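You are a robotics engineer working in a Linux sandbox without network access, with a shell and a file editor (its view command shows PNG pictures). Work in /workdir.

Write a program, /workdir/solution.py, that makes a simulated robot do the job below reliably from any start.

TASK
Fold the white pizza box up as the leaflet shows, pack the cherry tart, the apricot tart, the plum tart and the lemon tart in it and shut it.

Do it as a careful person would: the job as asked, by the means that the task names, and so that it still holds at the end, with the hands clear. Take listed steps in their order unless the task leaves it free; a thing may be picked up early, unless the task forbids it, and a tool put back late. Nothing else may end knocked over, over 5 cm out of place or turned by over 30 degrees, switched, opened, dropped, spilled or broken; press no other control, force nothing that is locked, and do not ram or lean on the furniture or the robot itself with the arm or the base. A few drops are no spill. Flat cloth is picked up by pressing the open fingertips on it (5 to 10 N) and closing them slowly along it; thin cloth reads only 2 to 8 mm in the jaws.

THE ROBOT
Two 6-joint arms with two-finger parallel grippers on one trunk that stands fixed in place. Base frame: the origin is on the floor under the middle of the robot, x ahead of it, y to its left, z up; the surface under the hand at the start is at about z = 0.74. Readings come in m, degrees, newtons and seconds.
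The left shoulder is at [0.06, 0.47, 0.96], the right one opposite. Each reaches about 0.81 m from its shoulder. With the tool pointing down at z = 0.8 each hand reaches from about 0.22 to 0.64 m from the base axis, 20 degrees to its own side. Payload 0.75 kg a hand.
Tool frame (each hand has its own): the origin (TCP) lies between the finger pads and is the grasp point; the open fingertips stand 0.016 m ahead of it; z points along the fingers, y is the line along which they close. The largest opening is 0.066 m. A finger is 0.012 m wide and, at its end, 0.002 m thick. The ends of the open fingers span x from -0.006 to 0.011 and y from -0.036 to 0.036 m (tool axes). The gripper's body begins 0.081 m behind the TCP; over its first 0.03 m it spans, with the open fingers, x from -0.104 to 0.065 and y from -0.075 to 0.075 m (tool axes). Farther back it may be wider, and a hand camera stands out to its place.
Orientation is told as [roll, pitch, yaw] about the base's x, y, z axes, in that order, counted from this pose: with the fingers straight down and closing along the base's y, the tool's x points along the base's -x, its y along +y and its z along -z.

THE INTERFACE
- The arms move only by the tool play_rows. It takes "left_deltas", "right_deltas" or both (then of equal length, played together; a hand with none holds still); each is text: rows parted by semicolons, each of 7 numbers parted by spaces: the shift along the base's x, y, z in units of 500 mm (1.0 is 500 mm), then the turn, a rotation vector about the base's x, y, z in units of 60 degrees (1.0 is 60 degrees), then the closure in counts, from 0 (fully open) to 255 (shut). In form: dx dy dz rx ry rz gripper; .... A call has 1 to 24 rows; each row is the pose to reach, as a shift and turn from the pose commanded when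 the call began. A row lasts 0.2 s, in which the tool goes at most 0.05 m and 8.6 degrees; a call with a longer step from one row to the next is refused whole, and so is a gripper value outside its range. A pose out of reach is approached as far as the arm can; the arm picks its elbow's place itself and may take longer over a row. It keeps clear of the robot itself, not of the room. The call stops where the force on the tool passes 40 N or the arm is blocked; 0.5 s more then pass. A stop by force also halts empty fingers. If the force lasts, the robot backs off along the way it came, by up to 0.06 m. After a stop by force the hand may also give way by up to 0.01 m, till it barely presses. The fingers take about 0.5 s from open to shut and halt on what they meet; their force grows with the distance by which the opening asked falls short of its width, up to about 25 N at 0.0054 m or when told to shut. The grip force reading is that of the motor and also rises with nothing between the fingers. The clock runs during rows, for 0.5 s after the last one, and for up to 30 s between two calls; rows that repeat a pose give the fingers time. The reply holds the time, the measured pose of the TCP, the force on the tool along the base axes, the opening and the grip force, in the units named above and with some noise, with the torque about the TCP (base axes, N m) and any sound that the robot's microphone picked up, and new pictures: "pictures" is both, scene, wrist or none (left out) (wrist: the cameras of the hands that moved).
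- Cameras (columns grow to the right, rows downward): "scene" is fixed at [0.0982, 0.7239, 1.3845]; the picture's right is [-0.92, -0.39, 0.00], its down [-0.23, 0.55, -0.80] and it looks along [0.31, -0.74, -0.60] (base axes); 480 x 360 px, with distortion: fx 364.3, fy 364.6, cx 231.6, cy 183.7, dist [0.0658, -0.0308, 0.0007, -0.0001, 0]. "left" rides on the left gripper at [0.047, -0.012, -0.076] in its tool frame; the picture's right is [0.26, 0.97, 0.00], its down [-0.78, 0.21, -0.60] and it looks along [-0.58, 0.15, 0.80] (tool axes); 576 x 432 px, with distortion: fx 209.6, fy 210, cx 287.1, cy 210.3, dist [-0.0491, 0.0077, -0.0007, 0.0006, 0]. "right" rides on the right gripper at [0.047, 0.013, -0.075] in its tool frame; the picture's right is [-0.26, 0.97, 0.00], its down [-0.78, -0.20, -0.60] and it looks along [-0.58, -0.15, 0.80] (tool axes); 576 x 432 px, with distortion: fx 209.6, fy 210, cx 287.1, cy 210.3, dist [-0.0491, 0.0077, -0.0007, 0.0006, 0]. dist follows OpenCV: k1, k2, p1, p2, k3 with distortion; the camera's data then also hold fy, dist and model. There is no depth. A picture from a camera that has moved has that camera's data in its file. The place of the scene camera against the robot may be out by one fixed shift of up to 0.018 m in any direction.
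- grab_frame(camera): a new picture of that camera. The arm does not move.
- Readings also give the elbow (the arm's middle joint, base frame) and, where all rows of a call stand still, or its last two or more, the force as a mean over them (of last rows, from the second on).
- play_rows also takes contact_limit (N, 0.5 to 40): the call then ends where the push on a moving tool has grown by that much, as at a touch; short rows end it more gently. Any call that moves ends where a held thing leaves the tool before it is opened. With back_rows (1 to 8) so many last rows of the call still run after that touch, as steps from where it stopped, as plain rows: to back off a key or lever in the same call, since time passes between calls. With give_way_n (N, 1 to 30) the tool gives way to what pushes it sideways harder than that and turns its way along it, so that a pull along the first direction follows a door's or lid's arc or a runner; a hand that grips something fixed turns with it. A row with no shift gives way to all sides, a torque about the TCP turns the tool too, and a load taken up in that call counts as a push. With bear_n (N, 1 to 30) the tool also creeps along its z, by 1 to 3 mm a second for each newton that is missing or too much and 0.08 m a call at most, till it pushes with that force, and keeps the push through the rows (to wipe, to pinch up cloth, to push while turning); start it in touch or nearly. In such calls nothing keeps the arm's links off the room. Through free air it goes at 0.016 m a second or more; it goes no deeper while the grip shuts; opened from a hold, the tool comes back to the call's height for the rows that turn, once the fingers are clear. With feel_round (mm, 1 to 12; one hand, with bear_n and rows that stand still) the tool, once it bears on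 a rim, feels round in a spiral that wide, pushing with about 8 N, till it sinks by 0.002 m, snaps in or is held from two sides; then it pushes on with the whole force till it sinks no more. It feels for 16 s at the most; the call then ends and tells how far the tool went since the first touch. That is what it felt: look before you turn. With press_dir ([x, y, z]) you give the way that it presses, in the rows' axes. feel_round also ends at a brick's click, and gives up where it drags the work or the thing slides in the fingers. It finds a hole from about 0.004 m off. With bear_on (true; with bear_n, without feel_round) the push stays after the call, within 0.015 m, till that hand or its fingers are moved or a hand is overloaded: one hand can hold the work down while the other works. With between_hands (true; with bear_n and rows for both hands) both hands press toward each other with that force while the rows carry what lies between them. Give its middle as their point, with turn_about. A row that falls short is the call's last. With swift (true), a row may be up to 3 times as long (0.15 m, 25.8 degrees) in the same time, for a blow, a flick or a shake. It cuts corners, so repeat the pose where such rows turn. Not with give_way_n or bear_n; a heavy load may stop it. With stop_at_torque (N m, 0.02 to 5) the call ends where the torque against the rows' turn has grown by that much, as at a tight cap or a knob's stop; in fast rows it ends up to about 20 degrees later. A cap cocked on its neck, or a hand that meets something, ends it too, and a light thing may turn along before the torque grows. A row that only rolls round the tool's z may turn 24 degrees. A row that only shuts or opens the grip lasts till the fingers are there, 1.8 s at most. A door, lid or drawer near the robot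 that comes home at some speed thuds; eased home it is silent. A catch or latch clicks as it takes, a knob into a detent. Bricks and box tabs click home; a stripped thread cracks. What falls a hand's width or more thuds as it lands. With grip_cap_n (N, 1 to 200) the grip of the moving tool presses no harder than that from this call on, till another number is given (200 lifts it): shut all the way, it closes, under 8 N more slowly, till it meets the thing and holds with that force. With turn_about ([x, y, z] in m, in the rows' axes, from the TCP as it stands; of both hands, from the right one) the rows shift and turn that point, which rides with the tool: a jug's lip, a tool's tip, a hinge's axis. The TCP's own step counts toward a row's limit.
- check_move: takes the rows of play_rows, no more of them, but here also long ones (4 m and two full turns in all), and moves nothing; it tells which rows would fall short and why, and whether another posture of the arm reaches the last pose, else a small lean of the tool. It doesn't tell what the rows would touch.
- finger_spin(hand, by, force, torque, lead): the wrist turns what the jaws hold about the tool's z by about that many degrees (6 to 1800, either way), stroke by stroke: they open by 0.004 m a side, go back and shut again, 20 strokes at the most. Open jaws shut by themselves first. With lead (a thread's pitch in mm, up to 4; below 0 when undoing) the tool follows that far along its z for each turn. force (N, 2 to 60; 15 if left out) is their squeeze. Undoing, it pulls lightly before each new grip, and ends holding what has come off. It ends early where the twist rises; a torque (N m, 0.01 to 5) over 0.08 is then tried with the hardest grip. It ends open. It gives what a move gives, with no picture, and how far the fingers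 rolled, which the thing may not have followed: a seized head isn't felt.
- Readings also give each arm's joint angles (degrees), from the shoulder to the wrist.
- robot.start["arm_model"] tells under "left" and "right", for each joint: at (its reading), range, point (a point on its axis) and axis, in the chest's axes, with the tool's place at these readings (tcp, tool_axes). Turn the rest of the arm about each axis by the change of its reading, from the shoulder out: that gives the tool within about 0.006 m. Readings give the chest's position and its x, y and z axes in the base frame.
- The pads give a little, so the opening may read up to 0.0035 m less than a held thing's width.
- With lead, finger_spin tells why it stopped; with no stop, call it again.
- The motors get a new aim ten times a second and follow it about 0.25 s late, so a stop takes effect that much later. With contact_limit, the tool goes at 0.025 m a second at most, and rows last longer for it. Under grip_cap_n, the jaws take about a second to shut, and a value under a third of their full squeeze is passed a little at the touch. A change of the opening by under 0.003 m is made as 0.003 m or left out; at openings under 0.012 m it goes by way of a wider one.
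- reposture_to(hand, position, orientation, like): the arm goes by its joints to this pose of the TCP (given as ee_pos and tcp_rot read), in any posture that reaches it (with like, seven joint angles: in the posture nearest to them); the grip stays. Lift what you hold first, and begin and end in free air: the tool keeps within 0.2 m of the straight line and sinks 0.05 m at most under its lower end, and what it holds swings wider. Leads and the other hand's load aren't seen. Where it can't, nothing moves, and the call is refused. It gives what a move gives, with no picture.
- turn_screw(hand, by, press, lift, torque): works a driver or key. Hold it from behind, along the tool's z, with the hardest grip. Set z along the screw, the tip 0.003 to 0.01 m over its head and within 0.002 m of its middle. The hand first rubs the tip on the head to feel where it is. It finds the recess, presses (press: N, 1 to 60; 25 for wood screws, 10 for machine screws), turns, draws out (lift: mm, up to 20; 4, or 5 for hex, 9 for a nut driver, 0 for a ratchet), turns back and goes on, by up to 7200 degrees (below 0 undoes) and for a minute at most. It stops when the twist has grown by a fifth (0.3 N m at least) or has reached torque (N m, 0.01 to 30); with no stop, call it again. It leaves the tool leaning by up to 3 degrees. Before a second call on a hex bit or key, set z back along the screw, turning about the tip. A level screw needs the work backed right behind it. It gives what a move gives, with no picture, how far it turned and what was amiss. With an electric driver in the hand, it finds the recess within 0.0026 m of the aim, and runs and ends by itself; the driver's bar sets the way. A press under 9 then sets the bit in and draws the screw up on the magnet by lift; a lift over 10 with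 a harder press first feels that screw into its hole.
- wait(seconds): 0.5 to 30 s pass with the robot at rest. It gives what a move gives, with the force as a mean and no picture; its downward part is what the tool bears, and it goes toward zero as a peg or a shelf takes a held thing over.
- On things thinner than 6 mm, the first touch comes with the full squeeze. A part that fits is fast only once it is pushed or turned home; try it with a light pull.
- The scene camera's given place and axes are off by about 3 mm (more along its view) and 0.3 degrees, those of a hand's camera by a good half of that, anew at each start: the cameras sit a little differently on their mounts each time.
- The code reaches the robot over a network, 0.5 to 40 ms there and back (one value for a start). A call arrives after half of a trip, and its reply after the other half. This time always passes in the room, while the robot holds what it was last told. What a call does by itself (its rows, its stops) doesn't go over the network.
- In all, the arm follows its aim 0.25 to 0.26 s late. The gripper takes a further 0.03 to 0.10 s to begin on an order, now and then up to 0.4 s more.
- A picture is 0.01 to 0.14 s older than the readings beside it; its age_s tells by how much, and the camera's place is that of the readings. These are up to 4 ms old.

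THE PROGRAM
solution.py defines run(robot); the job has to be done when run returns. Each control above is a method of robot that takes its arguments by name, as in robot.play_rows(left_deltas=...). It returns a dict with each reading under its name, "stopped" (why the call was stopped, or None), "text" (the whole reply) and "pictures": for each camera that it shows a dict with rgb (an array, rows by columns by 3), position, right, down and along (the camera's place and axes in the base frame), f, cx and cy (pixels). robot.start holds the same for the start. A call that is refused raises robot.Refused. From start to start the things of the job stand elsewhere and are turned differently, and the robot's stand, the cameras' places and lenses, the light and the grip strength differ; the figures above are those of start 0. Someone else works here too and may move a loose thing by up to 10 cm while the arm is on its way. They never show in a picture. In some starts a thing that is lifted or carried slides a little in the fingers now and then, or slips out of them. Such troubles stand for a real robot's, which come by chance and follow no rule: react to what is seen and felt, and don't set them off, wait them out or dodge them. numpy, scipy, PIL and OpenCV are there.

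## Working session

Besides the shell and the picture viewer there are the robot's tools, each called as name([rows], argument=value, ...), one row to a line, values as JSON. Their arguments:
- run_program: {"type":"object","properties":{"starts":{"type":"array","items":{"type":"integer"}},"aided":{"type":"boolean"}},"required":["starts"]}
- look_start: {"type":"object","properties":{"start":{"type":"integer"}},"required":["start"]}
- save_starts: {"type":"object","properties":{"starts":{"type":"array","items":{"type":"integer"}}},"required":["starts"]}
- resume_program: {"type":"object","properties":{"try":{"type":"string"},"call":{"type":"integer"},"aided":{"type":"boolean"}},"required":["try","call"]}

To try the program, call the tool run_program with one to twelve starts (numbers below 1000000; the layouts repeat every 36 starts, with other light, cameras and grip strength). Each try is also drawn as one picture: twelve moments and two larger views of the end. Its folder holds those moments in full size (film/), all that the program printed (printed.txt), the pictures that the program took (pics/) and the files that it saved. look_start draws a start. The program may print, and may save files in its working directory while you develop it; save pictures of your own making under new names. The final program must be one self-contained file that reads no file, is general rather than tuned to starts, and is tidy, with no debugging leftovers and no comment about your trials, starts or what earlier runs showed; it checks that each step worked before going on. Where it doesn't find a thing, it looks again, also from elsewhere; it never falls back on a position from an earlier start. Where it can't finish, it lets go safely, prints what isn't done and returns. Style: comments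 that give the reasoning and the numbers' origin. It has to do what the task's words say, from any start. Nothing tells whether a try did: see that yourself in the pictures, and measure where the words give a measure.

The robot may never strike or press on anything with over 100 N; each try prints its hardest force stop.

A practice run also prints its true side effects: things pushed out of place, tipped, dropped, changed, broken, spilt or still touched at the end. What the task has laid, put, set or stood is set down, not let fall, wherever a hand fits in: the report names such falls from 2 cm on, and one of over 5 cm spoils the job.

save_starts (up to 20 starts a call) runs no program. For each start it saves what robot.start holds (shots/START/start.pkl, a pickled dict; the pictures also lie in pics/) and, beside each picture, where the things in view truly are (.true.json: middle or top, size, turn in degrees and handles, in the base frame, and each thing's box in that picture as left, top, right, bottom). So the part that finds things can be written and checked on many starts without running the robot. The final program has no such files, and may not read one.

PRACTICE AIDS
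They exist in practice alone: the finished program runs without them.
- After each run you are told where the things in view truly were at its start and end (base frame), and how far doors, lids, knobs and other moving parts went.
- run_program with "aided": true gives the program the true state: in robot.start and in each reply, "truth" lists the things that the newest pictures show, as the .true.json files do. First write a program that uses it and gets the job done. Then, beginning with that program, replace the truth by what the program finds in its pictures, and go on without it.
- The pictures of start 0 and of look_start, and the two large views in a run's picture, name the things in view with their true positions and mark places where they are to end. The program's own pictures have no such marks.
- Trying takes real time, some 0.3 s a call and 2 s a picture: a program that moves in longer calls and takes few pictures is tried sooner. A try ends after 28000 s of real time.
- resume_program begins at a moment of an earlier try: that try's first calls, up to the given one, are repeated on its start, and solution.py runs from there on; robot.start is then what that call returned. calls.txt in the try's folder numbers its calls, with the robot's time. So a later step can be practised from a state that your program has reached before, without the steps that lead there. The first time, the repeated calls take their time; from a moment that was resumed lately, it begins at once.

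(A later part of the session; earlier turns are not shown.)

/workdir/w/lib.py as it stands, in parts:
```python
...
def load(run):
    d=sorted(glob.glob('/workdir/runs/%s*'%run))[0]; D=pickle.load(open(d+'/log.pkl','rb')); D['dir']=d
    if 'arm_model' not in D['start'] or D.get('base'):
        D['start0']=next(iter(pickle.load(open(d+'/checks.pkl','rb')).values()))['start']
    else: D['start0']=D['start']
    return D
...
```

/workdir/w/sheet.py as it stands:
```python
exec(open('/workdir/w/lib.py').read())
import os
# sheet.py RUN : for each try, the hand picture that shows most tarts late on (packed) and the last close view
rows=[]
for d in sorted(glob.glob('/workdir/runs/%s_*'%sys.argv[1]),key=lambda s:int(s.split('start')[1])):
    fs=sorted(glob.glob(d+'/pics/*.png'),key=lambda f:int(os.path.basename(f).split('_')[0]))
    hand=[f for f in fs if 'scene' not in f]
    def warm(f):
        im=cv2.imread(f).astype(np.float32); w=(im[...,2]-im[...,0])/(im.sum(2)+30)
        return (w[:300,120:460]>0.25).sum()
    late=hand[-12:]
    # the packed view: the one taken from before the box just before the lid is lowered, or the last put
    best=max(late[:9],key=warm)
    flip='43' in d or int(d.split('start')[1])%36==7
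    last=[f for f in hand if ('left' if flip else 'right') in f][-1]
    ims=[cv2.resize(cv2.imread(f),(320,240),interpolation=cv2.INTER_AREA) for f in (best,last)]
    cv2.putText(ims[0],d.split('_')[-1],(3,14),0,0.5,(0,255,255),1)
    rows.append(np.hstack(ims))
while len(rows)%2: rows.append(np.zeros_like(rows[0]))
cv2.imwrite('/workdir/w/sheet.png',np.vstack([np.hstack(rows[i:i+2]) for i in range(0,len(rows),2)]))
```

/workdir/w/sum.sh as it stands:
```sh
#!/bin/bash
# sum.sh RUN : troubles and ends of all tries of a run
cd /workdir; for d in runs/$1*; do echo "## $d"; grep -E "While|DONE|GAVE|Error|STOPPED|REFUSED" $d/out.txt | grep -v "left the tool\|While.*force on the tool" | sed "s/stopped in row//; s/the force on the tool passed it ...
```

run_program(starts=[126,127,128,129,130,131,132,133,134,135,136,137], aided=true)

```text
start 126: the program ran to its end; ended at 1322 s after 755 calls; force stops 2, the hardest at 40 N; side effects: none; picture: runs/144_start126/film.png
truly, at the start (base frame, m): white pizza box middle [0.378, 0.066, 0.741], turned -1.0 degrees; cherry tart middle [0.446, 0.526, 0.751], turned -41.0 degrees; white pizza box inside top [0.378, 0.068, 0.743], turned -1.0 degrees; apricot tart middle [0.429, -0.252, 0.751], turned 35.0 degrees; plum tart middle [0.613, 0.407, 0.751], turned 104.0 degrees; lemon tart middle [0.452, -0.405, 0.751], turned -103.0 degrees; white pizza box inner wall middle [0.375, -0.109, 0.741], turned to 0.0 degrees (shut 90.0, open 0.0); white pizza box wall top middle [0.375, -0.082, 0.741], turned to -0.0 degrees (shut 90.0, open 0.0); white pizza box front wall middle [0.376, -0.055, 0.741], turned to -0.0 degrees (shut 90.0, open 0.0); white pizza box left front ear middle [0.26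, -0.054, 0.741], turned to -0.0 degrees (shut 90.0, open 0.0); white pizza box lid middle [0.382, 0.302, 0.741], turned to 0.0 degrees (shut 90.0, open 0.0); white pizza box back wall middle [0.38, 0.187, 0.741], turned to -0.0 degrees (shut 90.0, open 0.0); white pizza box right front ear middle [0.491, -0.058, 0.741], turned to -0.0 degrees (shut 90.0, open 0.0); white pizza box left lid wing middle [0.276, 0.307, 0.741], turned to 0.0 degrees (shut 90.0, open 0.0); white pizza box left back ear middle [0.264, 0.188, 0.741], turned to 0.0 degrees (shut 90.0, open 0.0); white pizza box left side middle [0.262, 0.068, 0.741], turned to 0.0 degrees (shut 90.0, open 0.0)
truly, at the end (base frame, m): white pizza box inside top [0.416, -0.034, 0.743], turned -4.0 degrees; white pizza box wall top middle [0.41, -0.129, 0.79], turned to 83.6 degrees (shut 90.0, open 0.0); white pizza box front wall middle [0.41, -0.133, 0.766], turned to 89.4 degrees (shut 90.0, open 0.0); white pizza box inner wall middle [0.41, -0.126, 0.767], turned to 95.6 degrees (shut 90.0, open 0.0); white pizza box lid flap middle [0.411, -0.121, 0.764], turned to 85.4 degrees (shut 90.0, open 0.0); white pizza box back wall middle [0.423, 0.061, 0.766], turned to 87.5 degrees (shut 90.0, open 0.0)
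truly, parts that move: white pizza box inner wall turns from 90 (shut) to 0 (open) degrees: 0 at the start, 0 to 109.6 on the way, 95.6 at the end; white pizza box wall top turns from 90 (shut) to 0 (open) degrees: -0 at the start, -0.3 to 106.5 on the way, 83.6 at the end; white pizza box front wall turns from 90 (shut) to 0 (open) degrees: -0 at the start, -0.2 to 90.2 on the way, 89.4 at the end; white pizza box left front ear turns from 90 (shut) to 0 (open) degrees: -0 at the start, -8.2 to 146.1 on the way, 89.6 at the end; white pizza box lid turns from 90 (shut) to 0 (open) degrees: 0 at the start, -1.2 to 94.2 on the way, 94.2 at the end; white pizza box back wall turns from 90 (shut) to 0 (open) degrees: -0 at the start, -0.3 to 90.5 on the way, 87.5 at the end; white pizza box right front ear turns from 90 (shut) to 0 (open) degrees: -0 at the start, -7.6 to 148.8 on the way, 89.6 at the end; white pizza box left lid wing turns from 90 (shut) to 0 (open) degrees: 0 at the start, 0 to 162.6 on the way, 88.3 at the end

start 127: the program ran to its end; ended at 1660 s after 958 calls; force stops 2, the hardest at 40 N; side effects: none; picture: runs/144_start127/film.png
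truly, at the start (base frame, m): white pizza box middle [0.434, -0.038, 0.741], turned -7.0 degrees; cherry tart middle [0.334, 0.377, 0.751], turned -48.0 degrees; white pizza box inside top [0.434, -0.036, 0.743], turned -7.0 degrees; apricot tart middle [0.408, -0.364, 0.751], turned -104.0 degrees; plum tart middle [0.538, 0.384, 0.751], turned -39.0 degrees; lemon tart middle [0.49, -0.32, 0.751], turned 179.0 degrees; white pizza box left back ear middle [0.335, 0.096, 0.741], turned to 0.0 degrees (shut 90.0, open 0.0); white pizza box left front ear middle [0.304, -0.145, 0.741], turned to -0.0 degrees (shut 90.0, open 0.0); white pizza box left side middle [0.319, -0.024, 0.741], turned to 0.0 degrees (shut 90.0, open 0.0); white pizza box left lid wing middle [0.359, 0.213, 0.741], turned to 0.0 degrees (shut 90.0, open 0.0); white pizza box front wall middle [0.419, -0.158, 0.741], turned to -0.0 degrees (shut 90.0, open 0.0); white pizza box back wall middle [0.449, 0.082, 0.741], turned to -0.0 degrees (shut 90.0, open 0.0); white pizza box wall top middle [0.416, -0.185, 0.741], turned to -0.0 degrees (shut 90.0, open 0.0); white pizza box inner wall middle [0.412, -0.212, 0.741], turned to 0.0 degrees (shut 90.0, open 0.0); white pizza box lid middle [0.464, 0.196, 0.741], turned to 0.0 degrees (shut 90.0, open 0.0); white pizza box right front ear middle [0.534, -0.174, 0.741], turned to -0.0 degrees (shut 90.0, open 0.0)
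truly, at the end (base frame, m): white pizza box inside top [0.416, -0.043, 0.743], turned 0.0 degrees; white pizza box wall top middle [0.416, -0.138, 0.79], turned to 85.5 degrees (shut 90.0, open 0.0); white pizza box front wall middle [0.416, -0.142, 0.766], turned to 89.4 degrees (shut 90.0, open 0.0); white pizza box inner wall middle [0.416, -0.135, 0.766], turned to 93.8 degrees (shut 90.0, open 0.0)
truly, parts that move: white pizza box left back ear turns from 90 (shut) to 0 (open) degrees: 0 at the start, -12.4 to 167.1 on the way, 89.4 at the end; white pizza box left front ear turns from 90 (shut) to 0 (open) degrees: -0 at the start, -12.4 to 148.4 on the way, 89.6 at the end; white pizza box left side turns from 90 (shut) to 0 (open) degrees: 0 at the start, 0 to 140.8 on the way, 89.5 at the end; white pizza box left lid wing turns from 90 (shut) to 0 (open) degrees: 0 at the start, 0 to 161.2 on the way, 87.8 at the end; white pizza box front wall turns from 90 (shut) to 0 (open) degrees: -0 at the start, -0.2 to 91.4 on the way, 89.4 at the end; white pizza box back wall turns from 90 (shut) to 0 (open) degrees: -0 at the start, -0.3 to 90.5 on the way, 87.8 at the end; white pizza box wall top turns from 90 (shut) to 0 (open) degrees: -0 at the start, -0.8 to 108.3 on the way, 85.5 at the end; white pizza box inner wall turns from 90 (shut) to 0 (open) degrees: 0 at the start, 0 to 108.7 on the way, 93.8 at the end

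start 128: the program ran to its end; ended at 1402 s after 809 calls; force stops 2, the hardest at 40 N; side effects: none; picture: runs/144_start128/film.png
truly, at the start (base frame, m): white pizza box middle [0.375, 0.028, 0.741], turned 32.0 degrees; cherry tart middle [0.385, 0.393, 0.751], turned -178.0 degrees; white pizza box inside top [0.374, 0.029, 0.743], turned 32.0 degrees; apricot tart middle [0.443, -0.255, 0.751], turned -21.0 degrees; plum tart middle [0.433, 0.31, 0.751], turned -84.0 degrees; lemon tart middle [0.274, -0.356, 0.751], turned -7.0 degrees; white pizza box left front ear middle [0.341, -0.137, 0.741], turned to -0.0 degrees (shut 90.0, open 0.0); white pizza box wall top middle [0.453, -0.098, 0.741], turned to -0.0 degrees (shut 90.0, open 0.0); white pizza box inner wall middle [0.467, -0.121, 0.741], turned to 0.0 degrees (shut 90.0, open 0.0); white pizza box front wall middle [0.438, -0.075, 0.741], turned to -0.0 degrees (shut 90.0, open 0.0); white pizza box left side middle [0.276, -0.033, 0.741], turned to 0.0 degrees (shut 90.0, open 0.0); white pizza box right front ear middle [0.537, -0.015, 0.741], turned to -0.0 degrees (shut 90.0, open 0.0); white pizza box back wall middle [0.311, 0.13, 0.741], turned to -0.0 degrees (shut 90.0, open 0.0); white pizza box right back ear middle [0.409, 0.191, 0.741], turned to 0.0 degrees (shut 90.0, open 0.0); white pizza box right side middle [0.473, 0.089, 0.741], turned to 0.0 degrees (shut 90.0, open 0.0); white pizza box lid middle [0.25, 0.228, 0.741], turned to -0.0 degrees (shut 90.0, open 0.0)
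truly, at the end (base frame, m): white pizza box inside top [0.421, -0.04, 0.743], turned -6.0 degrees; white pizza box wall top middle [0.412, -0.135, 0.79], turned to 87.1 degrees (shut 90.0, open 0.0); white pizza box front wall middle [0.411, -0.138, 0.766], turned to 89.4 degrees (shut 90.0, open 0.0); white pizza box inner wall middle [0.412, -0.131, 0.766], turned to 92.0 degrees (shut 90.0, open 0.0); white pizza box back wall middle [0.431, 0.056, 0.766], turned to 87.5 degrees (shut 90.0, open 0.0)
truly, parts that move: white pizza box left front ear turns from 90 (shut) to 0 (open) degrees: -0 at the start, -9.1 to 148.8 on the way, 89.6 at the end; white pizza box wall top turns from 90 (shut) to 0 (open) degrees: -0 at the start, -0.3 to 106.8 on the way, 87.1 at the end; white pizza box inner wall turns from 90 (shut) to 0 (open) degrees: 0 at the start, 0 to 100.3 on the way, 92 at the end; white pizza box front wall turns from 90 (shut) to 0 (open) degrees: -0 at the start, -0.2 to 90.5 on the way, 89.4 at the end; white pizza box left side turns from 90 (shut) to 0 (open) degrees: 0 at the start, 0 to 141.4 on the way, 89.6 at the end; white pizza box right front ear turns from 90 (shut) to 0 (open) degrees: -0 at the start, -7.8 to 148.7 on the way, 89.6 at the end; white pizza box back wall turns from 90 (shut) to 0 (open) degrees: -0 at the start, -3.4 to 90.5 on the way, 87.5 at the end; white pizza box right back ear turns from 90 (shut) to 0 (open) degrees: 0 at the start, -7.9 to 169.5 on the way, 89.4 at the end

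start 129: the program ran to its end; ended at 1256 s after 703 calls; force stops 1, the hardest at 40 N; side effects: none; picture: runs/144_start129/film.png
truly, at the start (base frame, m): white pizza box middle [0.434, -0.171, 0.741], turned 23.0 degrees; cherry tart middle [0.39, 0.403, 0.751], turned -170.0 degrees; white pizza box inside top [0.433, -0.169, 0.743], turned 23.0 degrees; apricot tart middle [0.405, -0.471, 0.751], turned 91.0 degrees; plum tart middle [0.326, 0.291, 0.751], turned -99.0 degrees; lemon tart middle [0.582, -0.445, 0.751], turned 114.0 degrees; white pizza box lid middle [0.341, 0.047, 0.741], turned to -0.0 degrees (shut 90.0, open 0.0); white pizza box left lid wing middle [0.243, 0.008, 0.741], turned to 0.0 degrees (shut 90.0, open 0.0); white pizza box left front ear middle [0.376, -0.329, 0.741], turned to -0.0 degrees (shut 90.0, open 0.0); white pizza box lid flap middle [0.298, 0.149, 0.741], turned to 0.0 degrees (shut 90.0, open 0.0); white pizza box wall top middle [0.492, -0.307, 0.741], turned to -0.0 degrees (shut 90.0, open 0.0); white pizza box front wall middle [0.482, -0.282, 0.741], turned to -0.0 degrees (shut 90.0, open 0.0); white pizza box inner wall middle [0.503, -0.332, 0.741], turned to 0.0 degrees (shut 90.0, open 0.0); white pizza box left side middle [0.328, -0.216, 0.741], turned to 0.0 degrees (shut 90.0, open 0.0); white pizza box back wall middle [0.387, -0.06, 0.741], turned to -0.0 degrees (shut 90.0, open 0.0); white pizza box right lid wing middle [0.437, 0.091, 0.741], turned to 0.0 degrees (shut 90.0, open 0.0)
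truly, at the end (base frame, m): white pizza box inside top [0.408, -0.036, 0.743], turned -4.0 degrees; white pizza box wall top middle [0.402, -0.131, 0.79], turned to 85.3 degrees (shut 90.0, open 0.0); white pizza box front wall middle [0.401, -0.134, 0.766], turned to 89.4 degrees (shut 90.0, open 0.0); white pizza box inner wall middle [0.402, -0.127, 0.766], turned to 93.8 degrees (shut 90.0, open 0.0); white pizza box back wall middle [0.415, 0.06, 0.766], turned to 87.5 degrees (shut 90.0, open 0.0)
truly, parts that move: white pizza box lid turns from 90 (shut) to 0 (open) degrees: -0 at the start, -1.3 to 94.6 on the way, 94.6 at the end; white pizza box left lid wing turns from 90 (shut) to 0 (open) degrees: 0 at the start, 0 to 160.8 on the way, 88.8 at the end; white pizza box left front ear turns from 90 (shut) to 0 (open) degrees: -0 at the start, -9 to 148.9 on the way, 89.6 at the end; white pizza box lid flap turns from 90 (shut) to 0 (open) degrees: 0 at the start, 0 to 107.3 on the way, 85.1 at the end; white pizza box wall top turns from 90 (shut) to 0 (open) degrees: -0 at the start, -0.5 to 107.4 on the way, 85.3 at the end; white pizza box front wall turns from 90 (shut) to 0 (open) degrees: -0 at the start, -0.2 to 90.5 on the way, 89.4 at the end; white pizza box inner wall turns from 90 (shut) to 0 (open) degrees: 0 at the start, 0 to 108.8 on the way, 93.8 at the end; white pizza box left side turns from 90 (shut) to 0 (open) degrees: 0 at the start, 0 to 141.2 on the way, 89.6 at the end

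start 130: the program ran to its end; ended at 1319 s after 758 calls; force stops 1, the hardest at 40 N; side effects: none; picture: runs/144_start130/film.png
truly, at the start (base frame, m): white pizza box middle [0.433, -0.052, 0.741], turned 6.0 degrees; cherry tart middle [0.504, 0.412, 0.751], turned 147.0 degrees; white pizza box inside top [0.433, -0.05, 0.743], turned 6.0 degrees; apricot tart middle [0.319, -0.343, 0.751], turned 64.0 degrees; plum tart middle [0.359, 0.401, 0.751], turned -90.0 degrees; lemon tart middle [0.466, -0.283, 0.751], turned 17.0 degrees; white pizza box lid middle [0.408, 0.183, 0.741], turned to 0.0 degrees (shut 90.0, open 0.0); white pizza box lid flap middle [0.395, 0.294, 0.741], turned to 0.0 degrees (shut 90.0, open 0.0); white pizza box left lid wing middle [0.302, 0.175, 0.741], turned to 0.0 degrees (shut 90.0, open 0.0); white pizza box right lid wing middle [0.512, 0.198, 0.741], turned to 0.0 degrees (shut 90.0, open 0.0); white pizza box left side middle [0.318, -0.064, 0.741], turned to 0.0 degrees (shut 90.0, open 0.0); white pizza box back wall middle [0.42, 0.068, 0.741], turned to -0.0 degrees (shut 90.0, open 0.0); white pizza box left front ear middle [0.332, -0.186, 0.741], turned to -0.0 degrees (shut 90.0, open 0.0); white pizza box left back ear middle [0.305, 0.055, 0.741], turned to 0.0 degrees (shut 90.0, open 0.0); white pizza box right back ear middle [0.535, 0.08, 0.741], turned to 0.0 degrees (shut 90.0, open 0.0); white pizza box front wall middle [0.446, -0.172, 0.741], turned to -0.0 degrees (shut 90.0, open 0.0)
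truly, at the end (base frame, m): white pizza box inside top [0.419, -0.038, 0.743], turned -2.0 degrees; white pizza box wall top middle [0.415, -0.133, 0.79], turned to 83.8 degrees (shut 90.0, open 0.0); white pizza box front wall middle [0.415, -0.137, 0.766], turned to 89.4 degrees (shut 90.0, open 0.0); white pizza box inner wall middle [0.416, -0.13, 0.767], turned to 95.3 degrees (shut 90.0, open 0.0)
truly, parts that move: white pizza box lid turns from 90 (shut) to 0 (open) degrees: 0 at the start, -1.3 to 94.6 on the way, 94.6 at the end; white pizza box lid flap turns from 90 (shut) to 0 (open) degrees: 0 at the start, 0 to 104.9 on the way, 85.2 at the end; white pizza box left lid wing turns from 90 (shut) to 0 (open) degrees: 0 at the start, 0 to 160.3 on the way, 88.7 at the end; white pizza box right lid wing turns from 90 (shut) to 0 (open) degrees: 0 at the start, 0 to 160 on the way, 87.8 at the end; white pizza box left side turns from 90 (shut) to 0 (open) degrees: 0 at the start, 0 to 141.8 on the way, 89.6 at the end; white pizza box back wall turns from 90 (shut) to 0 (open) degrees: -0 at the start, -0.4 to 90.5 on the way, 87.5 at the end; white pizza box left front ear turns from 90 (shut) to 0 (open) degrees: -0 at the start, -9.4 to 147.9 on the way, 89.6 at the end; white pizza box left back ear turns from 90 (shut) to 0 (open) degrees: 0 at the start, -9.5 to 164.5 on the way, 89.6 at the end

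start 131: the program ran to its end; ended at 1251 s after 724 calls; force stops 0; side effects: none; picture: runs/144_start131/film.png
truly, at the start (base frame, m): white pizza box middle [0.378, -0.105, 0.741], turned 21.0 degrees; cherry tart middle [0.233, 0.311, 0.751], turned 131.0 degrees; white pizza box inside top [0.378, -0.104, 0.743], turned 21.0 degrees; apricot tart middle [0.341, -0.454, 0.751], turned -116.0 degrees; plum tart middle [0.34, 0.315, 0.751], turned -159.0 degrees; lemon tart middle [0.573, -0.438, 0.751], turned 83.0 degrees; white pizza box inner wall middle [0.44, -0.269, 0.741], turned to 0.0 degrees (shut 90.0, open 0.0); white pizza box wall top middle [0.43, -0.244, 0.741], turned to -0.0 degrees (shut 90.0, open 0.0); white pizza box front wall middle [0.421, -0.218, 0.741], turned to -0.0 degrees (shut 90.0, open 0.0); white pizza box left front ear middle [0.313, -0.26, 0.741], turned to -0.0 degrees (shut 90.0, open 0.0); white pizza box back wall middle [0.336, 0.008, 0.741], turned to -0.0 degrees (shut 90.0, open 0.0); white pizza box lid middle [0.296, 0.116, 0.741], turned to 0.0 degrees (shut 90.0, open 0.0); white pizza box right back ear middle [0.444, 0.048, 0.741], turned to 0.0 degrees (shut 90.0, open 0.0); white pizza box right lid wing middle [0.394, 0.156, 0.741], turned to 0.0 degrees (shut 90.0, open 0.0); white pizza box right front ear middle [0.53, -0.179, 0.741], turned to -0.0 degrees (shut 90.0, open 0.0); white pizza box left side middle [0.27, -0.146, 0.741], turned to 0.0 degrees (shut 90.0, open 0.0)
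truly, at the end (base frame, m): white pizza box inside top [0.411, -0.038, 0.743], turned -4.0 degrees; white pizza box wall top middle [0.406, -0.133, 0.79], turned to 84.4 degrees (shut 90.0, open 0.0); white pizza box front wall middle [0.405, -0.136, 0.766], turned to 89.4 degrees (shut 90.0, open 0.0); white pizza box inner wall middle [0.406, -0.129, 0.767], turned to 94.8 degrees (shut 90.0, open 0.0); white pizza box back wall middle [0.417, 0.058, 0.766], turned to 87.5 degrees (shut 90.0, open 0.0)
truly, parts that move: white pizza box inner wall turns from 90 (shut) to 0 (open) degrees: 0 at the start, -0.1 to 109.9 on the way, 94.8 at the end; white pizza box wall top turns from 90 (shut) to 0 (open) degrees: -0 at the start, -0.4 to 106.2 on the way, 84.4 at the end; white pizza box front wall turns from 90 (shut) to 0 (open) degrees: -0 at the start, -0.2 to 90.2 on the way, 89.4 at the end; white pizza box left front ear turns from 90 (shut) to 0 (open) degrees: -0 at the start, -9.2 to 148.5 on the way, 89.6 at the end; white pizza box back wall turns from 90 (shut) to 0 (open) degrees: -0 at the start, -0.8 to 90.5 on the way, 87.5 at the end; white pizza box lid turns from 90 (shut) to 0 (open) degrees: 0 at the start, -1.3 to 94.5 on the way, 94.5 at the end; white pizza box right back ear turns from 90 (shut) to 0 (open) degrees: 0 at the start, -7.9 to 168.2 on the way, 89.7 at the end; white pizza box right lid wing turns from 90 (shut) to 0 (open) degrees: 0 at the start, 0 to 158.3 on the way, 87.8 at the end

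start 132: the program ran to its end; ended at 1341 s after 761 calls; force stops 1, the hardest at 40 N; side effects: none; picture: runs/144_start132/film.png
truly, at the start (base frame, m): white pizza box middle [0.386, -0.046, 0.741], turned 18.0 degrees; cherry tart middle [0.398, 0.374, 0.751], turned -65.0 degrees; white pizza box inside top [0.386, -0.045, 0.743], turned 18.0 degrees; apricot tart middle [0.41, -0.424, 0.751], turned 125.0 degrees; plum tart middle [0.551, 0.295, 0.751], turned -167.0 degrees; lemon tart middle [0.609, -0.405, 0.751], turned -50.0 degrees; white pizza box left front ear middle [0.316, -0.199, 0.741], turned to -0.0 degrees (shut 90.0, open 0.0); white pizza box wall top middle [0.433, -0.187, 0.741], turned to -0.0 degrees (shut 90.0, open 0.0); white pizza box inner wall middle [0.442, -0.212, 0.741], turned to 0.0 degrees (shut 90.0, open 0.0); white pizza box front wall middle [0.425, -0.161, 0.741], turned to -0.0 degrees (shut 90.0, open 0.0); white pizza box left side middle [0.277, -0.083, 0.741], turned to 0.0 degrees (shut 90.0, open 0.0); white pizza box right front ear middle [0.535, -0.126, 0.741], turned to -0.0 degrees (shut 90.0, open 0.0); white pizza box back wall middle [0.348, 0.068, 0.741], turned to -0.0 degrees (shut 90.0, open 0.0); white pizza box lid middle [0.311, 0.178, 0.741], turned to 0.0 degrees (shut 90.0, open 0.0); white pizza box left lid wing middle [0.21, 0.147, 0.741], turned to 0.0 degrees (shut 90.0, open 0.0); white pizza box left back ear middle [0.239, 0.031, 0.741], turned to 0.0 degrees (shut 90.0, open 0.0)
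truly, at the end (base frame, m): white pizza box inside top [0.396, -0.043, 0.743], turned -4.0 degrees; white pizza box wall top middle [0.388, -0.138, 0.79], turned to 85.5 degrees (shut 90.0, open 0.0); white pizza box front wall middle [0.388, -0.141, 0.766], turned to 89.4 degrees (shut 90.0, open 0.0); white pizza box inner wall middle [0.389, -0.134, 0.766], turned to 93.6 degrees (shut 90.0, open 0.0)
truly, parts that move: white pizza box left front ear turns from 90 (shut) to 0 (open) degrees: -0 at the start, -8.1 to 150.2 on the way, 89.6 at the end; white pizza box wall top turns from 90 (shut) to 0 (open) degrees: -0 at the start, -0.3 to 106.9 on the way, 85.5 at the end; white pizza box inner wall turns from 90 (shut) to 0 (open) degrees: 0 at the start, 0 to 108.7 on the way, 93.6 at the end; white pizza box front wall turns from 90 (shut) to 0 (open) degrees: -0 at the start, -0.2 to 89.9 on the way, 89.4 at the end; white pizza box left side turns from 90 (shut) to 0 (open) degrees: 0 at the start, 0 to 140.9 on the way, 89.6 at the end; white pizza box right front ear turns from 90 (shut) to 0 (open) degrees: -0 at the start, -8.2 to 145.7 on the way, 89.6 at the end; white pizza box back wall turns from 90 (shut) to 0 (open) degrees: -0 at the start, -0.3 to 90.5 on the way, 87.5 at the end; white pizza box lid turns from 90 (shut) to 0 (open) degrees: 0 at the start, -1.3 to 94.6 on the way, 94.6 at the end

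start 133: the program ran to its end; ended at 1330 s after 761 calls; force stops 0; side effects: none; picture: runs/144_start133/film.png
truly, at the start (base frame, m): white pizza box middle [0.379, -0.05, 0.741], turned 8.0 degrees; cherry tart middle [0.429, 0.393, 0.751], turned 160.0 degrees; white pizza box inside top [0.379, -0.048, 0.743], turned 8.0 degrees; apricot tart middle [0.333, -0.447, 0.751], turned 126.0 degrees; plum tart middle [0.543, 0.351, 0.751], turned -66.0 degrees; lemon tart middle [0.652, -0.234, 0.751], turned -169.0 degrees; white pizza box back wall middle [0.361, 0.07, 0.741], turned to -0.0 degrees (shut 90.0, open 0.0); white pizza box lid middle [0.344, 0.184, 0.741], turned to 0.0 degrees (shut 90.0, open 0.0); white pizza box left back ear middle [0.247, 0.052, 0.741], turned to 0.0 degrees (shut 90.0, open 0.0); white pizza box left lid wing middle [0.239, 0.172, 0.741], turned to 0.0 degrees (shut 90.0, open 0.0); white pizza box right back ear middle [0.476, 0.086, 0.741], turned to 0.0 degrees (shut 90.0, open 0.0); white pizza box right lid wing middle [0.448, 0.203, 0.741], turned to 0.0 degrees (shut 90.0, open 0.0); white pizza box left side middle [0.265, -0.067, 0.741], turned to 0.0 degrees (shut 90.0, open 0.0); white pizza box lid flap middle [0.328, 0.294, 0.741], turned to 0.0 degrees (shut 90.0, open 0.0); white pizza box right side middle [0.494, -0.033, 0.741], turned to 0.0 degrees (shut 90.0, open 0.0); white pizza box left front ear middle [0.283, -0.188, 0.741], turned to -0.0 degrees (shut 90.0, open 0.0)
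truly, at the end (base frame, m): white pizza box inside top [0.416, -0.034, 0.743], turned -3.0 degrees; white pizza box wall top middle [0.411, -0.13, 0.79], turned to 86.9 degrees (shut 90.0, open 0.0); white pizza box front wall middle [0.411, -0.133, 0.766], turned to 89.4 degrees (shut 90.0, open 0.0); white pizza box inner wall middle [0.412, -0.126, 0.766], turned to 92.2 degrees (shut 90.0, open 0.0); white pizza box back wall middle [0.421, 0.061, 0.766], turned to 87.5 degrees (shut 90.0, open 0.0); pizza box leaflet middle [0.747, 0.166, 0.873], turned -82.0 degrees
truly, parts that move: white pizza box back wall turns from 90 (shut) to 0 (open) degrees: -0 at the start, -0.4 to 90.5 on the way, 87.5 at the end; white pizza box lid turns from 90 (shut) to 0 (open) degrees: 0 at the start, -1.3 to 94.6 on the way, 94.6 at the end; white pizza box left back ear turns from 90 (shut) to 0 (open) degrees: 0 at the start, -9.1 to 163.1 on the way, 89.4 at the end; white pizza box left lid wing turns from 90 (shut) to 0 (open) degrees: 0 at the start, 0 to 160.2 on the way, 87.8 at the end; white pizza box right back ear turns from 90 (shut) to 0 (open) degrees: 0 at the start, -7.5 to 168.8 on the way, 89.5 at the end; white pizza box right lid wing turns from 90 (shut) to 0 (open) degrees: 0 at the start, 0 to 159.4 on the way, 87.8 at the end; white pizza box left side turns from 90 (shut) to 0 (open) degrees: 0 at the start, 0 to 141.5 on the way, 89.6 at the end; white pizza box lid flap turns from 90 (shut) to 0 (open) degrees: 0 at the start, 0 to 107.1 on the way, 85.1 at the end

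start 134: the program ran to its end; ended at 1492 s after 865 calls; force stops 0; side effects: none; picture: runs/144_start134/film.png
truly, at the start (base frame, m): white pizza box middle [0.42, 0.02, 0.741], turned -14.0 degrees; cherry tart middle [0.263, 0.307, 0.751], turned -2.0 degrees; white pizza box inside top [0.42, 0.022, 0.743], turned -14.0 degrees; apricot tart middle [0.31, -0.305, 0.751], turned 55.0 degrees; plum tart middle [0.285, 0.43, 0.751], turned -53.0 degrees; lemon tart middle [0.446, -0.408, 0.751], turned 130.0 degrees; white pizza box left back ear middle [0.337, 0.165, 0.741], turned to 0.0 degrees (shut 90.0, open 0.0); white pizza box back wall middle [0.449, 0.137, 0.741], turned to -0.0 degrees (shut 90.0, open 0.0); white pizza box left lid wing middle [0.375, 0.278, 0.741], turned to 0.0 degrees (shut 90.0, open 0.0); white pizza box lid middle [0.477, 0.249, 0.741], turned to 0.0 degrees (shut 90.0, open 0.0); white pizza box left side middle [0.307, 0.048, 0.741], turned to 0.0 degrees (shut 90.0, open 0.0); white pizza box right back ear middle [0.561, 0.108, 0.741], turned to 0.0 degrees (shut 90.0, open 0.0); white pizza box inner wall middle [0.377, -0.15, 0.741], turned to 0.0 degrees (shut 90.0, open 0.0); white pizza box wall top middle [0.383, -0.124, 0.741], turned to -0.0 degrees (shut 90.0, open 0.0); white pizza box front wall middle [0.39, -0.097, 0.741], turned to -0.0 degrees (shut 90.0, open 0.0); white pizza box left front ear middle [0.278, -0.071, 0.741], turned to -0.0 degrees (shut 90.0, open 0.0)
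truly, at the end (base frame, m): white pizza box inside top [0.412, -0.036, 0.743], turned -2.0 degrees; white pizza box wall top middle [0.409, -0.132, 0.79], turned to 84.8 degrees (shut 90.0, open 0.0); white pizza box front wall middle [0.409, -0.135, 0.766], turned to 89.4 degrees (shut 90.0, open 0.0); white pizza box inner wall middle [0.409, -0.128, 0.767], turned to 94.4 degrees (shut 90.0, open 0.0); white pizza box back wall middle [0.414, 0.06, 0.766], turned to 87.5 degrees (shut 90.0, open 0.0)
truly, parts that move: white pizza box left back ear turns from 90 (shut) to 0 (open) degrees: 0 at the start, -13.1 to 165.8 on the way, 89.6 at the end; white pizza box back wall turns from 90 (shut) to 0 (open) degrees: -0 at the start, -0.9 to 90.5 on the way, 87.5 at the end; white pizza box left lid wing turns from 90 (shut) to 0 (open) degrees: 0 at the start, 0 to 160.7 on the way, 87.8 at the end; white pizza box lid turns from 90 (shut) to 0 (open) degrees: 0 at the start, -1.3 to 94.5 on the way, 94.5 at the end; white pizza box left side turns from 90 (shut) to 0 (open) degrees: 0 at the start, 0 to 141.3 on the way, 89.6 at the end; white pizza box right back ear turns from 90 (shut) to 0 (open) degrees: 0 at the start, -8.9 to 168.8 on the way, 89.6 at the end; white pizza box inner wall turns from 90 (shut) to 0 (open) degrees: 0 at the start, -0.1 to 108.5 on the way, 94.4 at the end; white pizza box wall top turns from 90 (shut) to 0 (open) degrees: -0 at the start, -0.2 to 106.4 on the way, 84.8 at the end

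start 135: the program ran to its end; ended at 1220 s after 698 calls; force stops 0; side effects: none; picture: runs/144_start135/film.png
truly, at the start (base frame, m): white pizza box middle [0.435, -0.112, 0.741], turned -6.0 degrees; cherry tart middle [0.437, 0.486, 0.751], turned 131.0 degrees; white pizza box inside top [0.435, -0.11, 0.743], turned -6.0 degrees; apricot tart middle [0.559, -0.45, 0.751], turned -118.0 degrees; plum tart middle [0.37, 0.331, 0.751], turned 153.0 degrees; lemon tart middle [0.396, -0.383, 0.751], turned -141.0 degrees; white pizza box left lid wing middle [0.357, 0.138, 0.741], turned to 0.0 degrees (shut 90.0, open 0.0); white pizza box left back ear middle [0.334, 0.02, 0.741], turned to 0.0 degrees (shut 90.0, open 0.0); white pizza box left front ear middle [0.307, -0.221, 0.741], turned to -0.0 degrees (shut 90.0, open 0.0); white pizza box front wall middle [0.422, -0.232, 0.741], turned to -0.0 degrees (shut 90.0, open 0.0); white pizza box wall top middle [0.418, -0.259, 0.741], turned to -0.0 degrees (shut 90.0, open 0.0); white pizza box inner wall middle [0.415, -0.286, 0.741], turned to 0.0 degrees (shut 90.0, open 0.0); white pizza box lid middle [0.462, 0.123, 0.741], turned to 0.0 degrees (shut 90.0, open 0.0); white pizza box back wall middle [0.449, 0.008, 0.741], turned to -0.0 degrees (shut 90.0, open 0.0); white pizza box left side middle [0.32, -0.099, 0.741], turned to 0.0 degrees (shut 90.0, open 0.0); white pizza box right front ear middle [0.536, -0.247, 0.741], turned to -0.0 degrees (shut 90.0, open 0.0)
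truly, at the end (base frame, m): white pizza box inside top [0.411, -0.041, 0.743], turned -2.0 degrees; white pizza box wall top middle [0.408, -0.136, 0.79], turned to 83.4 degrees (shut 90.0, open 0.0); white pizza box front wall middle [0.408, -0.14, 0.766], turned to 89.4 degrees (shut 90.0, open 0.0); white pizza box inner wall middle [0.408, -0.133, 0.767], turned to 95.7 degrees (shut 90.0, open 0.0)
truly, parts that move: white pizza box left lid wing turns from 90 (shut) to 0 (open) degrees: 0 at the start, 0 to 160.8 on the way, 87.8 at the end; white pizza box left back ear turns from 90 (shut) to 0 (open) degrees: 0 at the start, -8.3 to 163.8 on the way, 89.4 at the end; white pizza box left front ear turns from 90 (shut) to 0 (open) degrees: -0 at the start, -8.2 to 146.5 on the way, 89.6 at the end; white pizza box front wall turns from 90 (shut) to 0 (open) degrees: -0 at the start, -0.2 to 90.3 on the way, 89.4 at the end; white pizza box wall top turns from 90 (shut) to 0 (open) degrees: -0 at the start, -0.2 to 108.3 on the way, 83.4 at the end; white pizza box inner wall turns from 90 (shut) to 0 (open) degrees: 0 at the start, 0 to 108.7 on the way, 95.7 at the end; white pizza box lid turns from 90 (shut) to 0 (open) degrees: 0 at the start, -1.2 to 94.4 on the way, 94.4 at the end; white pizza box back wall turns from 90 (shut) to 0 (open) degrees: -0 at the start, -0.8 to 90.5 on the way, 87.6 at the end

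start 136: the program ran to its end; ended at 1236 s after 699 calls; force stops 0; side effects: none; picture: runs/144_start136/film.png
truly, at the start (base frame, m): white pizza box middle [0.423, -0.06, 0.741], turned -10.0 degrees; cherry tart middle [0.495, 0.477, 0.751], turned -35.0 degrees; white pizza box inside top [0.423, -0.058, 0.743], turned -10.0 degrees; apricot tart middle [0.376, -0.367, 0.751], turned -86.0 degrees; plum tart middle [0.335, 0.419, 0.751], turned 63.0 degrees; lemon tart middle [0.631, -0.32, 0.751], turned 42.0 degrees; white pizza box left lid wing middle [0.362, 0.195, 0.741], turned to 0.0 degrees (shut 90.0, open 0.0); white pizza box left back ear middle [0.331, 0.079, 0.741], turned to 0.0 degrees (shut 90.0, open 0.0); white pizza box left front ear middle [0.287, -0.159, 0.741], turned to -0.0 degrees (shut 90.0, open 0.0); white pizza box left side middle [0.309, -0.039, 0.741], turned to 0.0 degrees (shut 90.0, open 0.0); white pizza box lid middle [0.465, 0.173, 0.741], turned to 0.0 degrees (shut 90.0, open 0.0); white pizza box back wall middle [0.445, 0.059, 0.741], turned to -0.0 degrees (shut 90.0, open 0.0); white pizza box front wall middle [0.401, -0.179, 0.741], turned to -0.0 degrees (shut 90.0, open 0.0); white pizza box wall top middle [0.397, -0.206, 0.741], turned to -0.0 degrees (shut 90.0, open 0.0); white pizza box lid flap middle [0.485, 0.282, 0.741], turned to 0.0 degrees (shut 90.0, open 0.0); white pizza box inner wall middle [0.392, -0.232, 0.741], turned to 0.0 degrees (shut 90.0, open 0.0)
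truly, at the end (base frame, m): white pizza box inside top [0.419, -0.042, 0.743], turned -6.0 degrees; white pizza box wall top middle [0.408, -0.136, 0.79], turned to 87.3 degrees (shut 90.0, open 0.0); white pizza box front wall middle [0.408, -0.14, 0.766], turned to 89.4 degrees (shut 90.0, open 0.0); white pizza box inner wall middle [0.408, -0.132, 0.766], turned to 91.8 degrees (shut 90.0, open 0.0)
truly, parts that move: white pizza box left lid wing turns from 90 (shut) to 0 (open) degrees: 0 at the start, 0 to 159.1 on the way, 87.9 at the end; white pizza box left back ear turns from 90 (shut) to 0 (open) degrees: 0 at the start, -7.9 to 165.4 on the way, 89.4 at the end; white pizza box left front ear turns from 90 (shut) to 0 (open) degrees: -0 at the start, -7.7 to 148 on the way, 89.6 at the end; white pizza box left side turns from 90 (shut) to 0 (open) degrees: 0 at the start, 0 to 140.4 on the way, 89.6 at the end; white pizza box lid turns from 90 (shut) to 0 (open) degrees: 0 at the start, -1.5 to 94.6 on the way, 94.6 at the end; white pizza box back wall turns from 90 (shut) to 0 (open) degrees: -0 at the start, -0.4 to 90.5 on the way, 87.5 at the end; white pizza box front wall turns from 90 (shut) to 0 (open) degrees: -0 at the start, -0.2 to 90.4 on the way, 89.4 at the end; white pizza box wall top turns from 90 (shut) to 0 (open) degrees: -0 at the start, -0.4 to 102.3 on the way, 87.3 at the end

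start 137: the program ran to its end; ended at 1338 s after 771 calls; force stops 0; side effects: none; picture: runs/144_start137/film.png
truly, at the start (base frame, m): white pizza box middle [0.359, -0.089, 0.741], turned 24.0 degrees; cherry tart middle [0.357, 0.329, 0.751], turned 38.0 degrees; white pizza box inside top [0.358, -0.088, 0.743], turned 24.0 degrees; apricot tart middle [0.341, -0.56, 0.751], turned 79.0 degrees; plum tart middle [0.545, 0.288, 0.751], turned 119.0 degrees; lemon tart middle [0.484, -0.46, 0.751], turned 174.0 degrees; white pizza box left front ear middle [0.302, -0.248, 0.741], turned to -0.0 degrees (shut 90.0, open 0.0); white pizza box front wall middle [0.408, -0.2, 0.741], turned to -0.0 degrees (shut 90.0, open 0.0); white pizza box wall top middle [0.419, -0.225, 0.741], turned to -0.0 degrees (shut 90.0, open 0.0); white pizza box inner wall middle [0.429, -0.25, 0.741], turned to 0.0 degrees (shut 90.0, open 0.0); white pizza box left side middle [0.253, -0.136, 0.741], turned to 0.0 degrees (shut 90.0, open 0.0); white pizza box back wall middle [0.31, 0.021, 0.741], turned to -0.0 degrees (shut 90.0, open 0.0); white pizza box lid middle [0.264, 0.127, 0.741], turned to -0.0 degrees (shut 90.0, open 0.0); white pizza box right front ear middle [0.514, -0.155, 0.741], turned to -0.0 degrees (shut 90.0, open 0.0); white pizza box left back ear middle [0.205, -0.026, 0.741], turned to 0.0 degrees (shut 90.0, open 0.0); white pizza box right back ear middle [0.416, 0.067, 0.741], turned to 0.0 degrees (shut 90.0, open 0.0)
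truly, at the end (base frame, m): white pizza box inside top [0.418, -0.041, 0.743], turned -4.0 degrees; white pizza box wall top middle [0.41, -0.136, 0.79], turned to 88.4 degrees (shut 90.0, open 0.0); white pizza box front wall middle [0.41, -0.139, 0.766], turned to 89.4 degrees (shut 90.0, open 0.0); white pizza box inner wall middle [0.411, -0.132, 0.766], turned to 90.9 degrees (shut 90.0, open 0.0); white pizza box back wall middle [0.425, 0.055, 0.766], turned to 87.5 degrees (shut 90.0, open 0.0)
truly, parts that move: white pizza box left front ear turns from 90 (shut) to 0 (open) degrees: -0 at the start, -8 to 152.6 on the way, 89.6 at the end; white pizza box front wall turns from 90 (shut) to 0 (open) degrees: -0 at the start, -0.2 to 91.4 on the way, 89.4 at the end; white pizza box wall top turns from 90 (shut) to 0 (open) degrees: -0 at the start, -0.5 to 106.5 on the way, 88.4 at the end; white pizza box inner wall turns from 90 (shut) to 0 (open) degrees: 0 at the start, 0 to 108.6 on the way, 90.9 at the end; white pizza box left side turns from 90 (shut) to 0 (open) degrees: 0 at the start, 0 to 140.7 on the way, 89.6 at the end; white pizza box back wall turns from 90 (shut) to 0 (open) degrees: -0 at the start, -0.5 to 90.5 on the way, 87.5 at the end; white pizza box lid turns from 90 (shut) to 0 (open) degrees: -0 at the start, -1.4 to 94.6 on the way, 94.6 at the end; white pizza box right front ear turns from 90 (shut) to 0 (open) degrees: -0 at the start, -8 to 143.7 on the way, 89.6 at the end
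```

```bash
cd /workdir; bash w/sum.sh 144 14; python3 w/sheet.py 144
```

```text
## runs/144_start126
      1 530 STOPPED ['bite', 'dbg_move']  3 (left hand): F 40 N 
      1 577 STOPPED ['stand_up', 'dbg_move']  9 (left hand): F 40 N 
      1 DONE 751 pics 162 real 1191 {'front': 89, 'top': 84, 'inner': 96, 'back': 88, 'lid': 94, 'flap': 85, 
## runs/144_start127
      1 98 STOPPED ['bite', 'dbg_move']  5 (right hand): F 40 N 
      1 471 STOPPED ['bite', 'dbg_move']  5 (left hand): F 40 N 
      1 While folding the lid's wings: the box has slid from its station.
      1 DONE 954 pics 201 real 1442 {'front': 89, 'top': 86, 'inner': 94, 'back': 88, 'lid': 94, 'flap': 85, 
## runs/144_start128
      1 270 STOPPED ['swing_ear', 'dbg_move']  11 (left hand): F 40 N 
      1 597 STOPPED ['bite', 'dbg_move']  5 (left hand): F 40 N 
      1 DONE 805 pics 181 real 1249 {'front': 89, 'top': 87, 'inner': 92, 'back': 88, 'lid': 94, 'flap': 85, 
## runs/144_start129
      1 145 STOPPED ['bite', 'dbg_move']  4 (right hand): F 40 N 
      1 DONE 699 pics 154 real 1116 {'front': 89, 'top': 85, 'inner': 94, 'back': 88, 'lid': 95, 'flap': 85, 
## runs/144_start130
      1 187 STOPPED ['stand_up', 'dbg_move']  5 (right hand): F 40 N 
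      1 DONE 754 pics 167 real 1174 {'front': 89, 'top': 84, 'inner': 95, 'back': 88, 'lid': 95, 'flap': 85, 
## runs/144_start131
      1 While packing the plum tart: the plum tart has been moved.
      1 DONE 720 pics 162 real 1116 {'front': 89, 'top': 84, 'inner': 95, 'back': 88, 'lid': 94, 'flap': 85, 
## runs/144_start132
      1 545 STOPPED ['fold_over', 'dbg_move']  6 (left hand): F 40 N 
      1 DONE 757 pics 159 real 1173 {'front': 89, 'top': 86, 'inner': 94, 'back': 88, 'lid': 95, 'flap': 85, 
## runs/144_start133
      1 DONE 757 pics 163 real 1136 {'front': 89, 'top': 87, 'inner': 92, 'back': 88, 'lid': 95, 'flap': 85, 
## runs/144_start134
      2 While raising the sides: the box has slid from its station.
      1 While bending the wing+: the wing+ is not between the fingers.
      1 DONE 861 pics 193 real 1319 {'front': 89, 'top': 85, 'inner': 94, 'back': 88, 'lid': 94, 'flap': 85, 
## runs/144_start135
      1 DONE 694 pics 150 real 1046 {'front': 89, 'top': 83, 'inner': 96, 'back': 88, 'lid': 94, 'flap': 85, 
## runs/144_start136
      1 DONE 695 pics 150 real 1090 {'front': 89, 'top': 87, 'inner': 92, 'back': 88, 'lid': 95, 'flap': 85, 
## runs/144_start137
      1 While packing the plum tart: the plum tart has been moved.
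      1 DONE 767 pics 173 real 1163 {'front': 89, 'top': 88, 'inner': 91, 'back': 88, 'lid': 95, 'flap': 85, 
```

View /workdir/w/sheet.png

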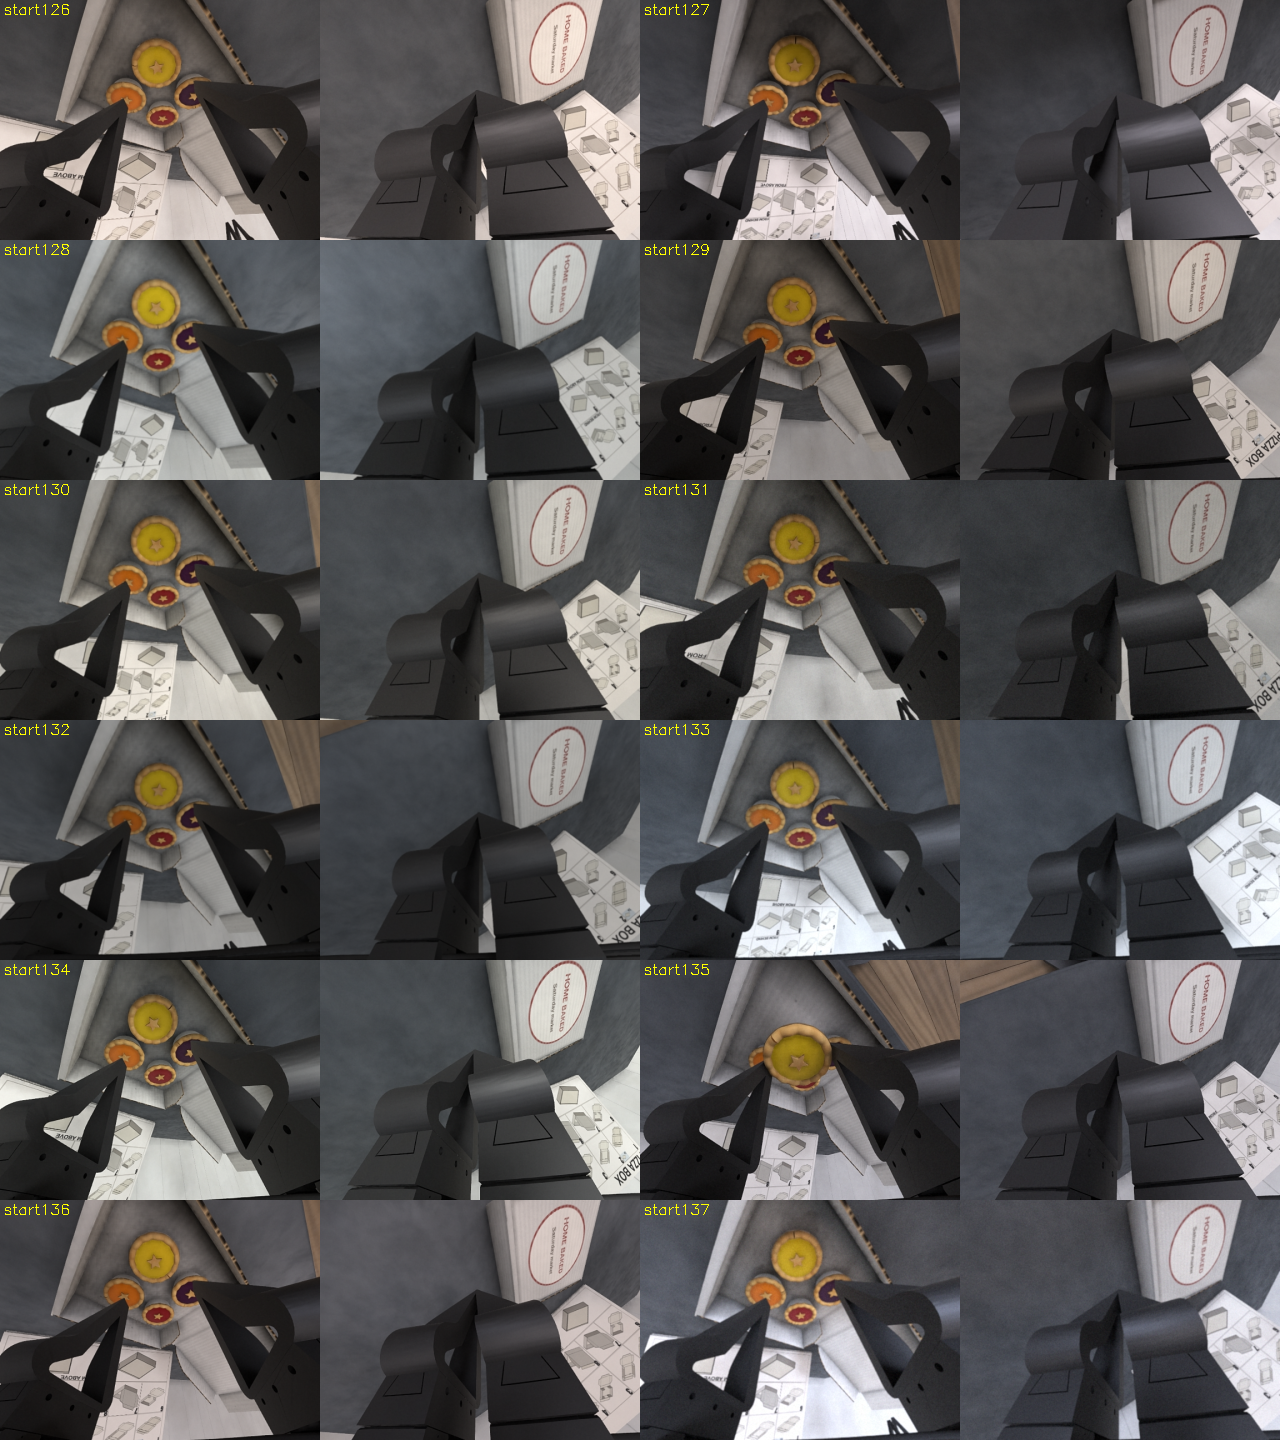

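```bash
cd /workdir; cat w/sheet.py; grep -n "STEP 15" -A12 runs/144_start135/out.txt | cut -c1-180; cat > w/h3.py <<'E'
import pickle,sys,numpy as np
D=pickle.load(open(sys.argv[1]+'/log.pkl','rb')); a,b=map(int,sys.argv[2:4])
for n in range(a,b+1):
    e=D['log'][n-1-D['base']]; r=e['rep']
    T={t['name']:np.round(np.array(t['centre'])*1000).tolist() for t in r.get('truth') or [] if 'tart' in t['name']} if r.get('pictures') else ''
    print(n,e['name'],e['tag'],e['args'].get('camera',''), *(['R',np.round(np.array(r['right_ee_pos'])*1000),'w %.1f'%(r['right_width']*1000)] if 'right_ee_pos' in r else []),T)
E
```

```text
exec(open('/workdir/w/lib.py').read())
import os
# sheet.py RUN : for each try, the hand picture that shows most tarts late on (packed) and the last close view
rows=[]
for d in sorted(glob.glob('/workdir/runs/%s_*'%sys.argv[1]),key=lambda s:int(s.split('start')[1])):
    fs=sorted(glob.glob(d+'/pics/*.png'),key=lambda f:int(os.path.basename(f).split('_')[0]))
    hand=[f for f in fs if 'scene' not in f]
    def warm(f):
        im=cv2.imread(f).astype(np.float32); w=(im[...,2]-im[...,0])/(im.sum(2)+30)
        return (w[:300,120:460]>0.25).sum()
    late=hand[-12:]
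    # the packed view: the one taken from before the box just before the lid is lowered, or the last put
    best=max(late[:9],key=warm)
    flip='43' in d or int(d.split('start')[1])%36==7
    last=[f for f in hand if ('left' if flip else 'right') in f][-1]
    ims=[cv2.resize(cv2.imread(f),(320,240),interpolation=cv2.INTER_AREA) for f in (best,last)]
    cv2.putText(ims[0],d.split('_')[-1],(3,14),0,0.5,(0,255,255),1)
    rows.append(np.hstack(ims))
while len(rows)%2: rows.append(np.zeros_like(rows[0]))
cv2.imwrite('/workdir/w/sheet.png',np.vstack([np.hstack(rows[i:i+2]) for i in range(0,len(rows),2)]))
101:== STEP 15 packing the lemon tart call 633 t1112 real 962 level 0.7 0.8 
102-647   pack/observe rs q1.00 box 410 -49 -2.4 err -1.7 -1.0 -0.4 lid=-0.8~1(?3.5) play 0.19
103-== STEP 16 shutting the lid call 652 t1143 real 985 level 0.7 0.8 
104-657   shut/observe sr q1.00 box 410 -48 -2.5 err -1.9 -0.1 -0.5 lid=-0.7~1(3.5) play 0.19
105-667   leave_front/observe sr q1.00 box 410 -48 -2.6 err -2.3 -1.3 -0.6 lid=61.0~5(56.9) flap=48.0~13(50.4) be-=85.6~2(90.0) play 0.11
106-686   lid_is_down/observe slr q0.91 box 409 -43 -2.3 err -2.9 -0.3 -0.3 lid=90.2~1(94.4) flap=34.1~4(85.4) play 0.15
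107-694   lid_is_down/observe slr q0.94 box 410 -44 -2.4 err -2.5 -1.1 -0.4 lid=91.6~0(94.4) flap=36.4~4(?85.3) be-=83.8~1(89.4) play 0.17
108-DONE 694 pics 150 real 1046 {'front': 89, 'top': 83, 'inner': 96, 'back': 88, 'lid': 94, 'flap': 85, 'side-': 90, 'fe-': 90, 'be-': 89, 'wing-': 88, 'side+': 90, 'fe+': 90, 'be
```

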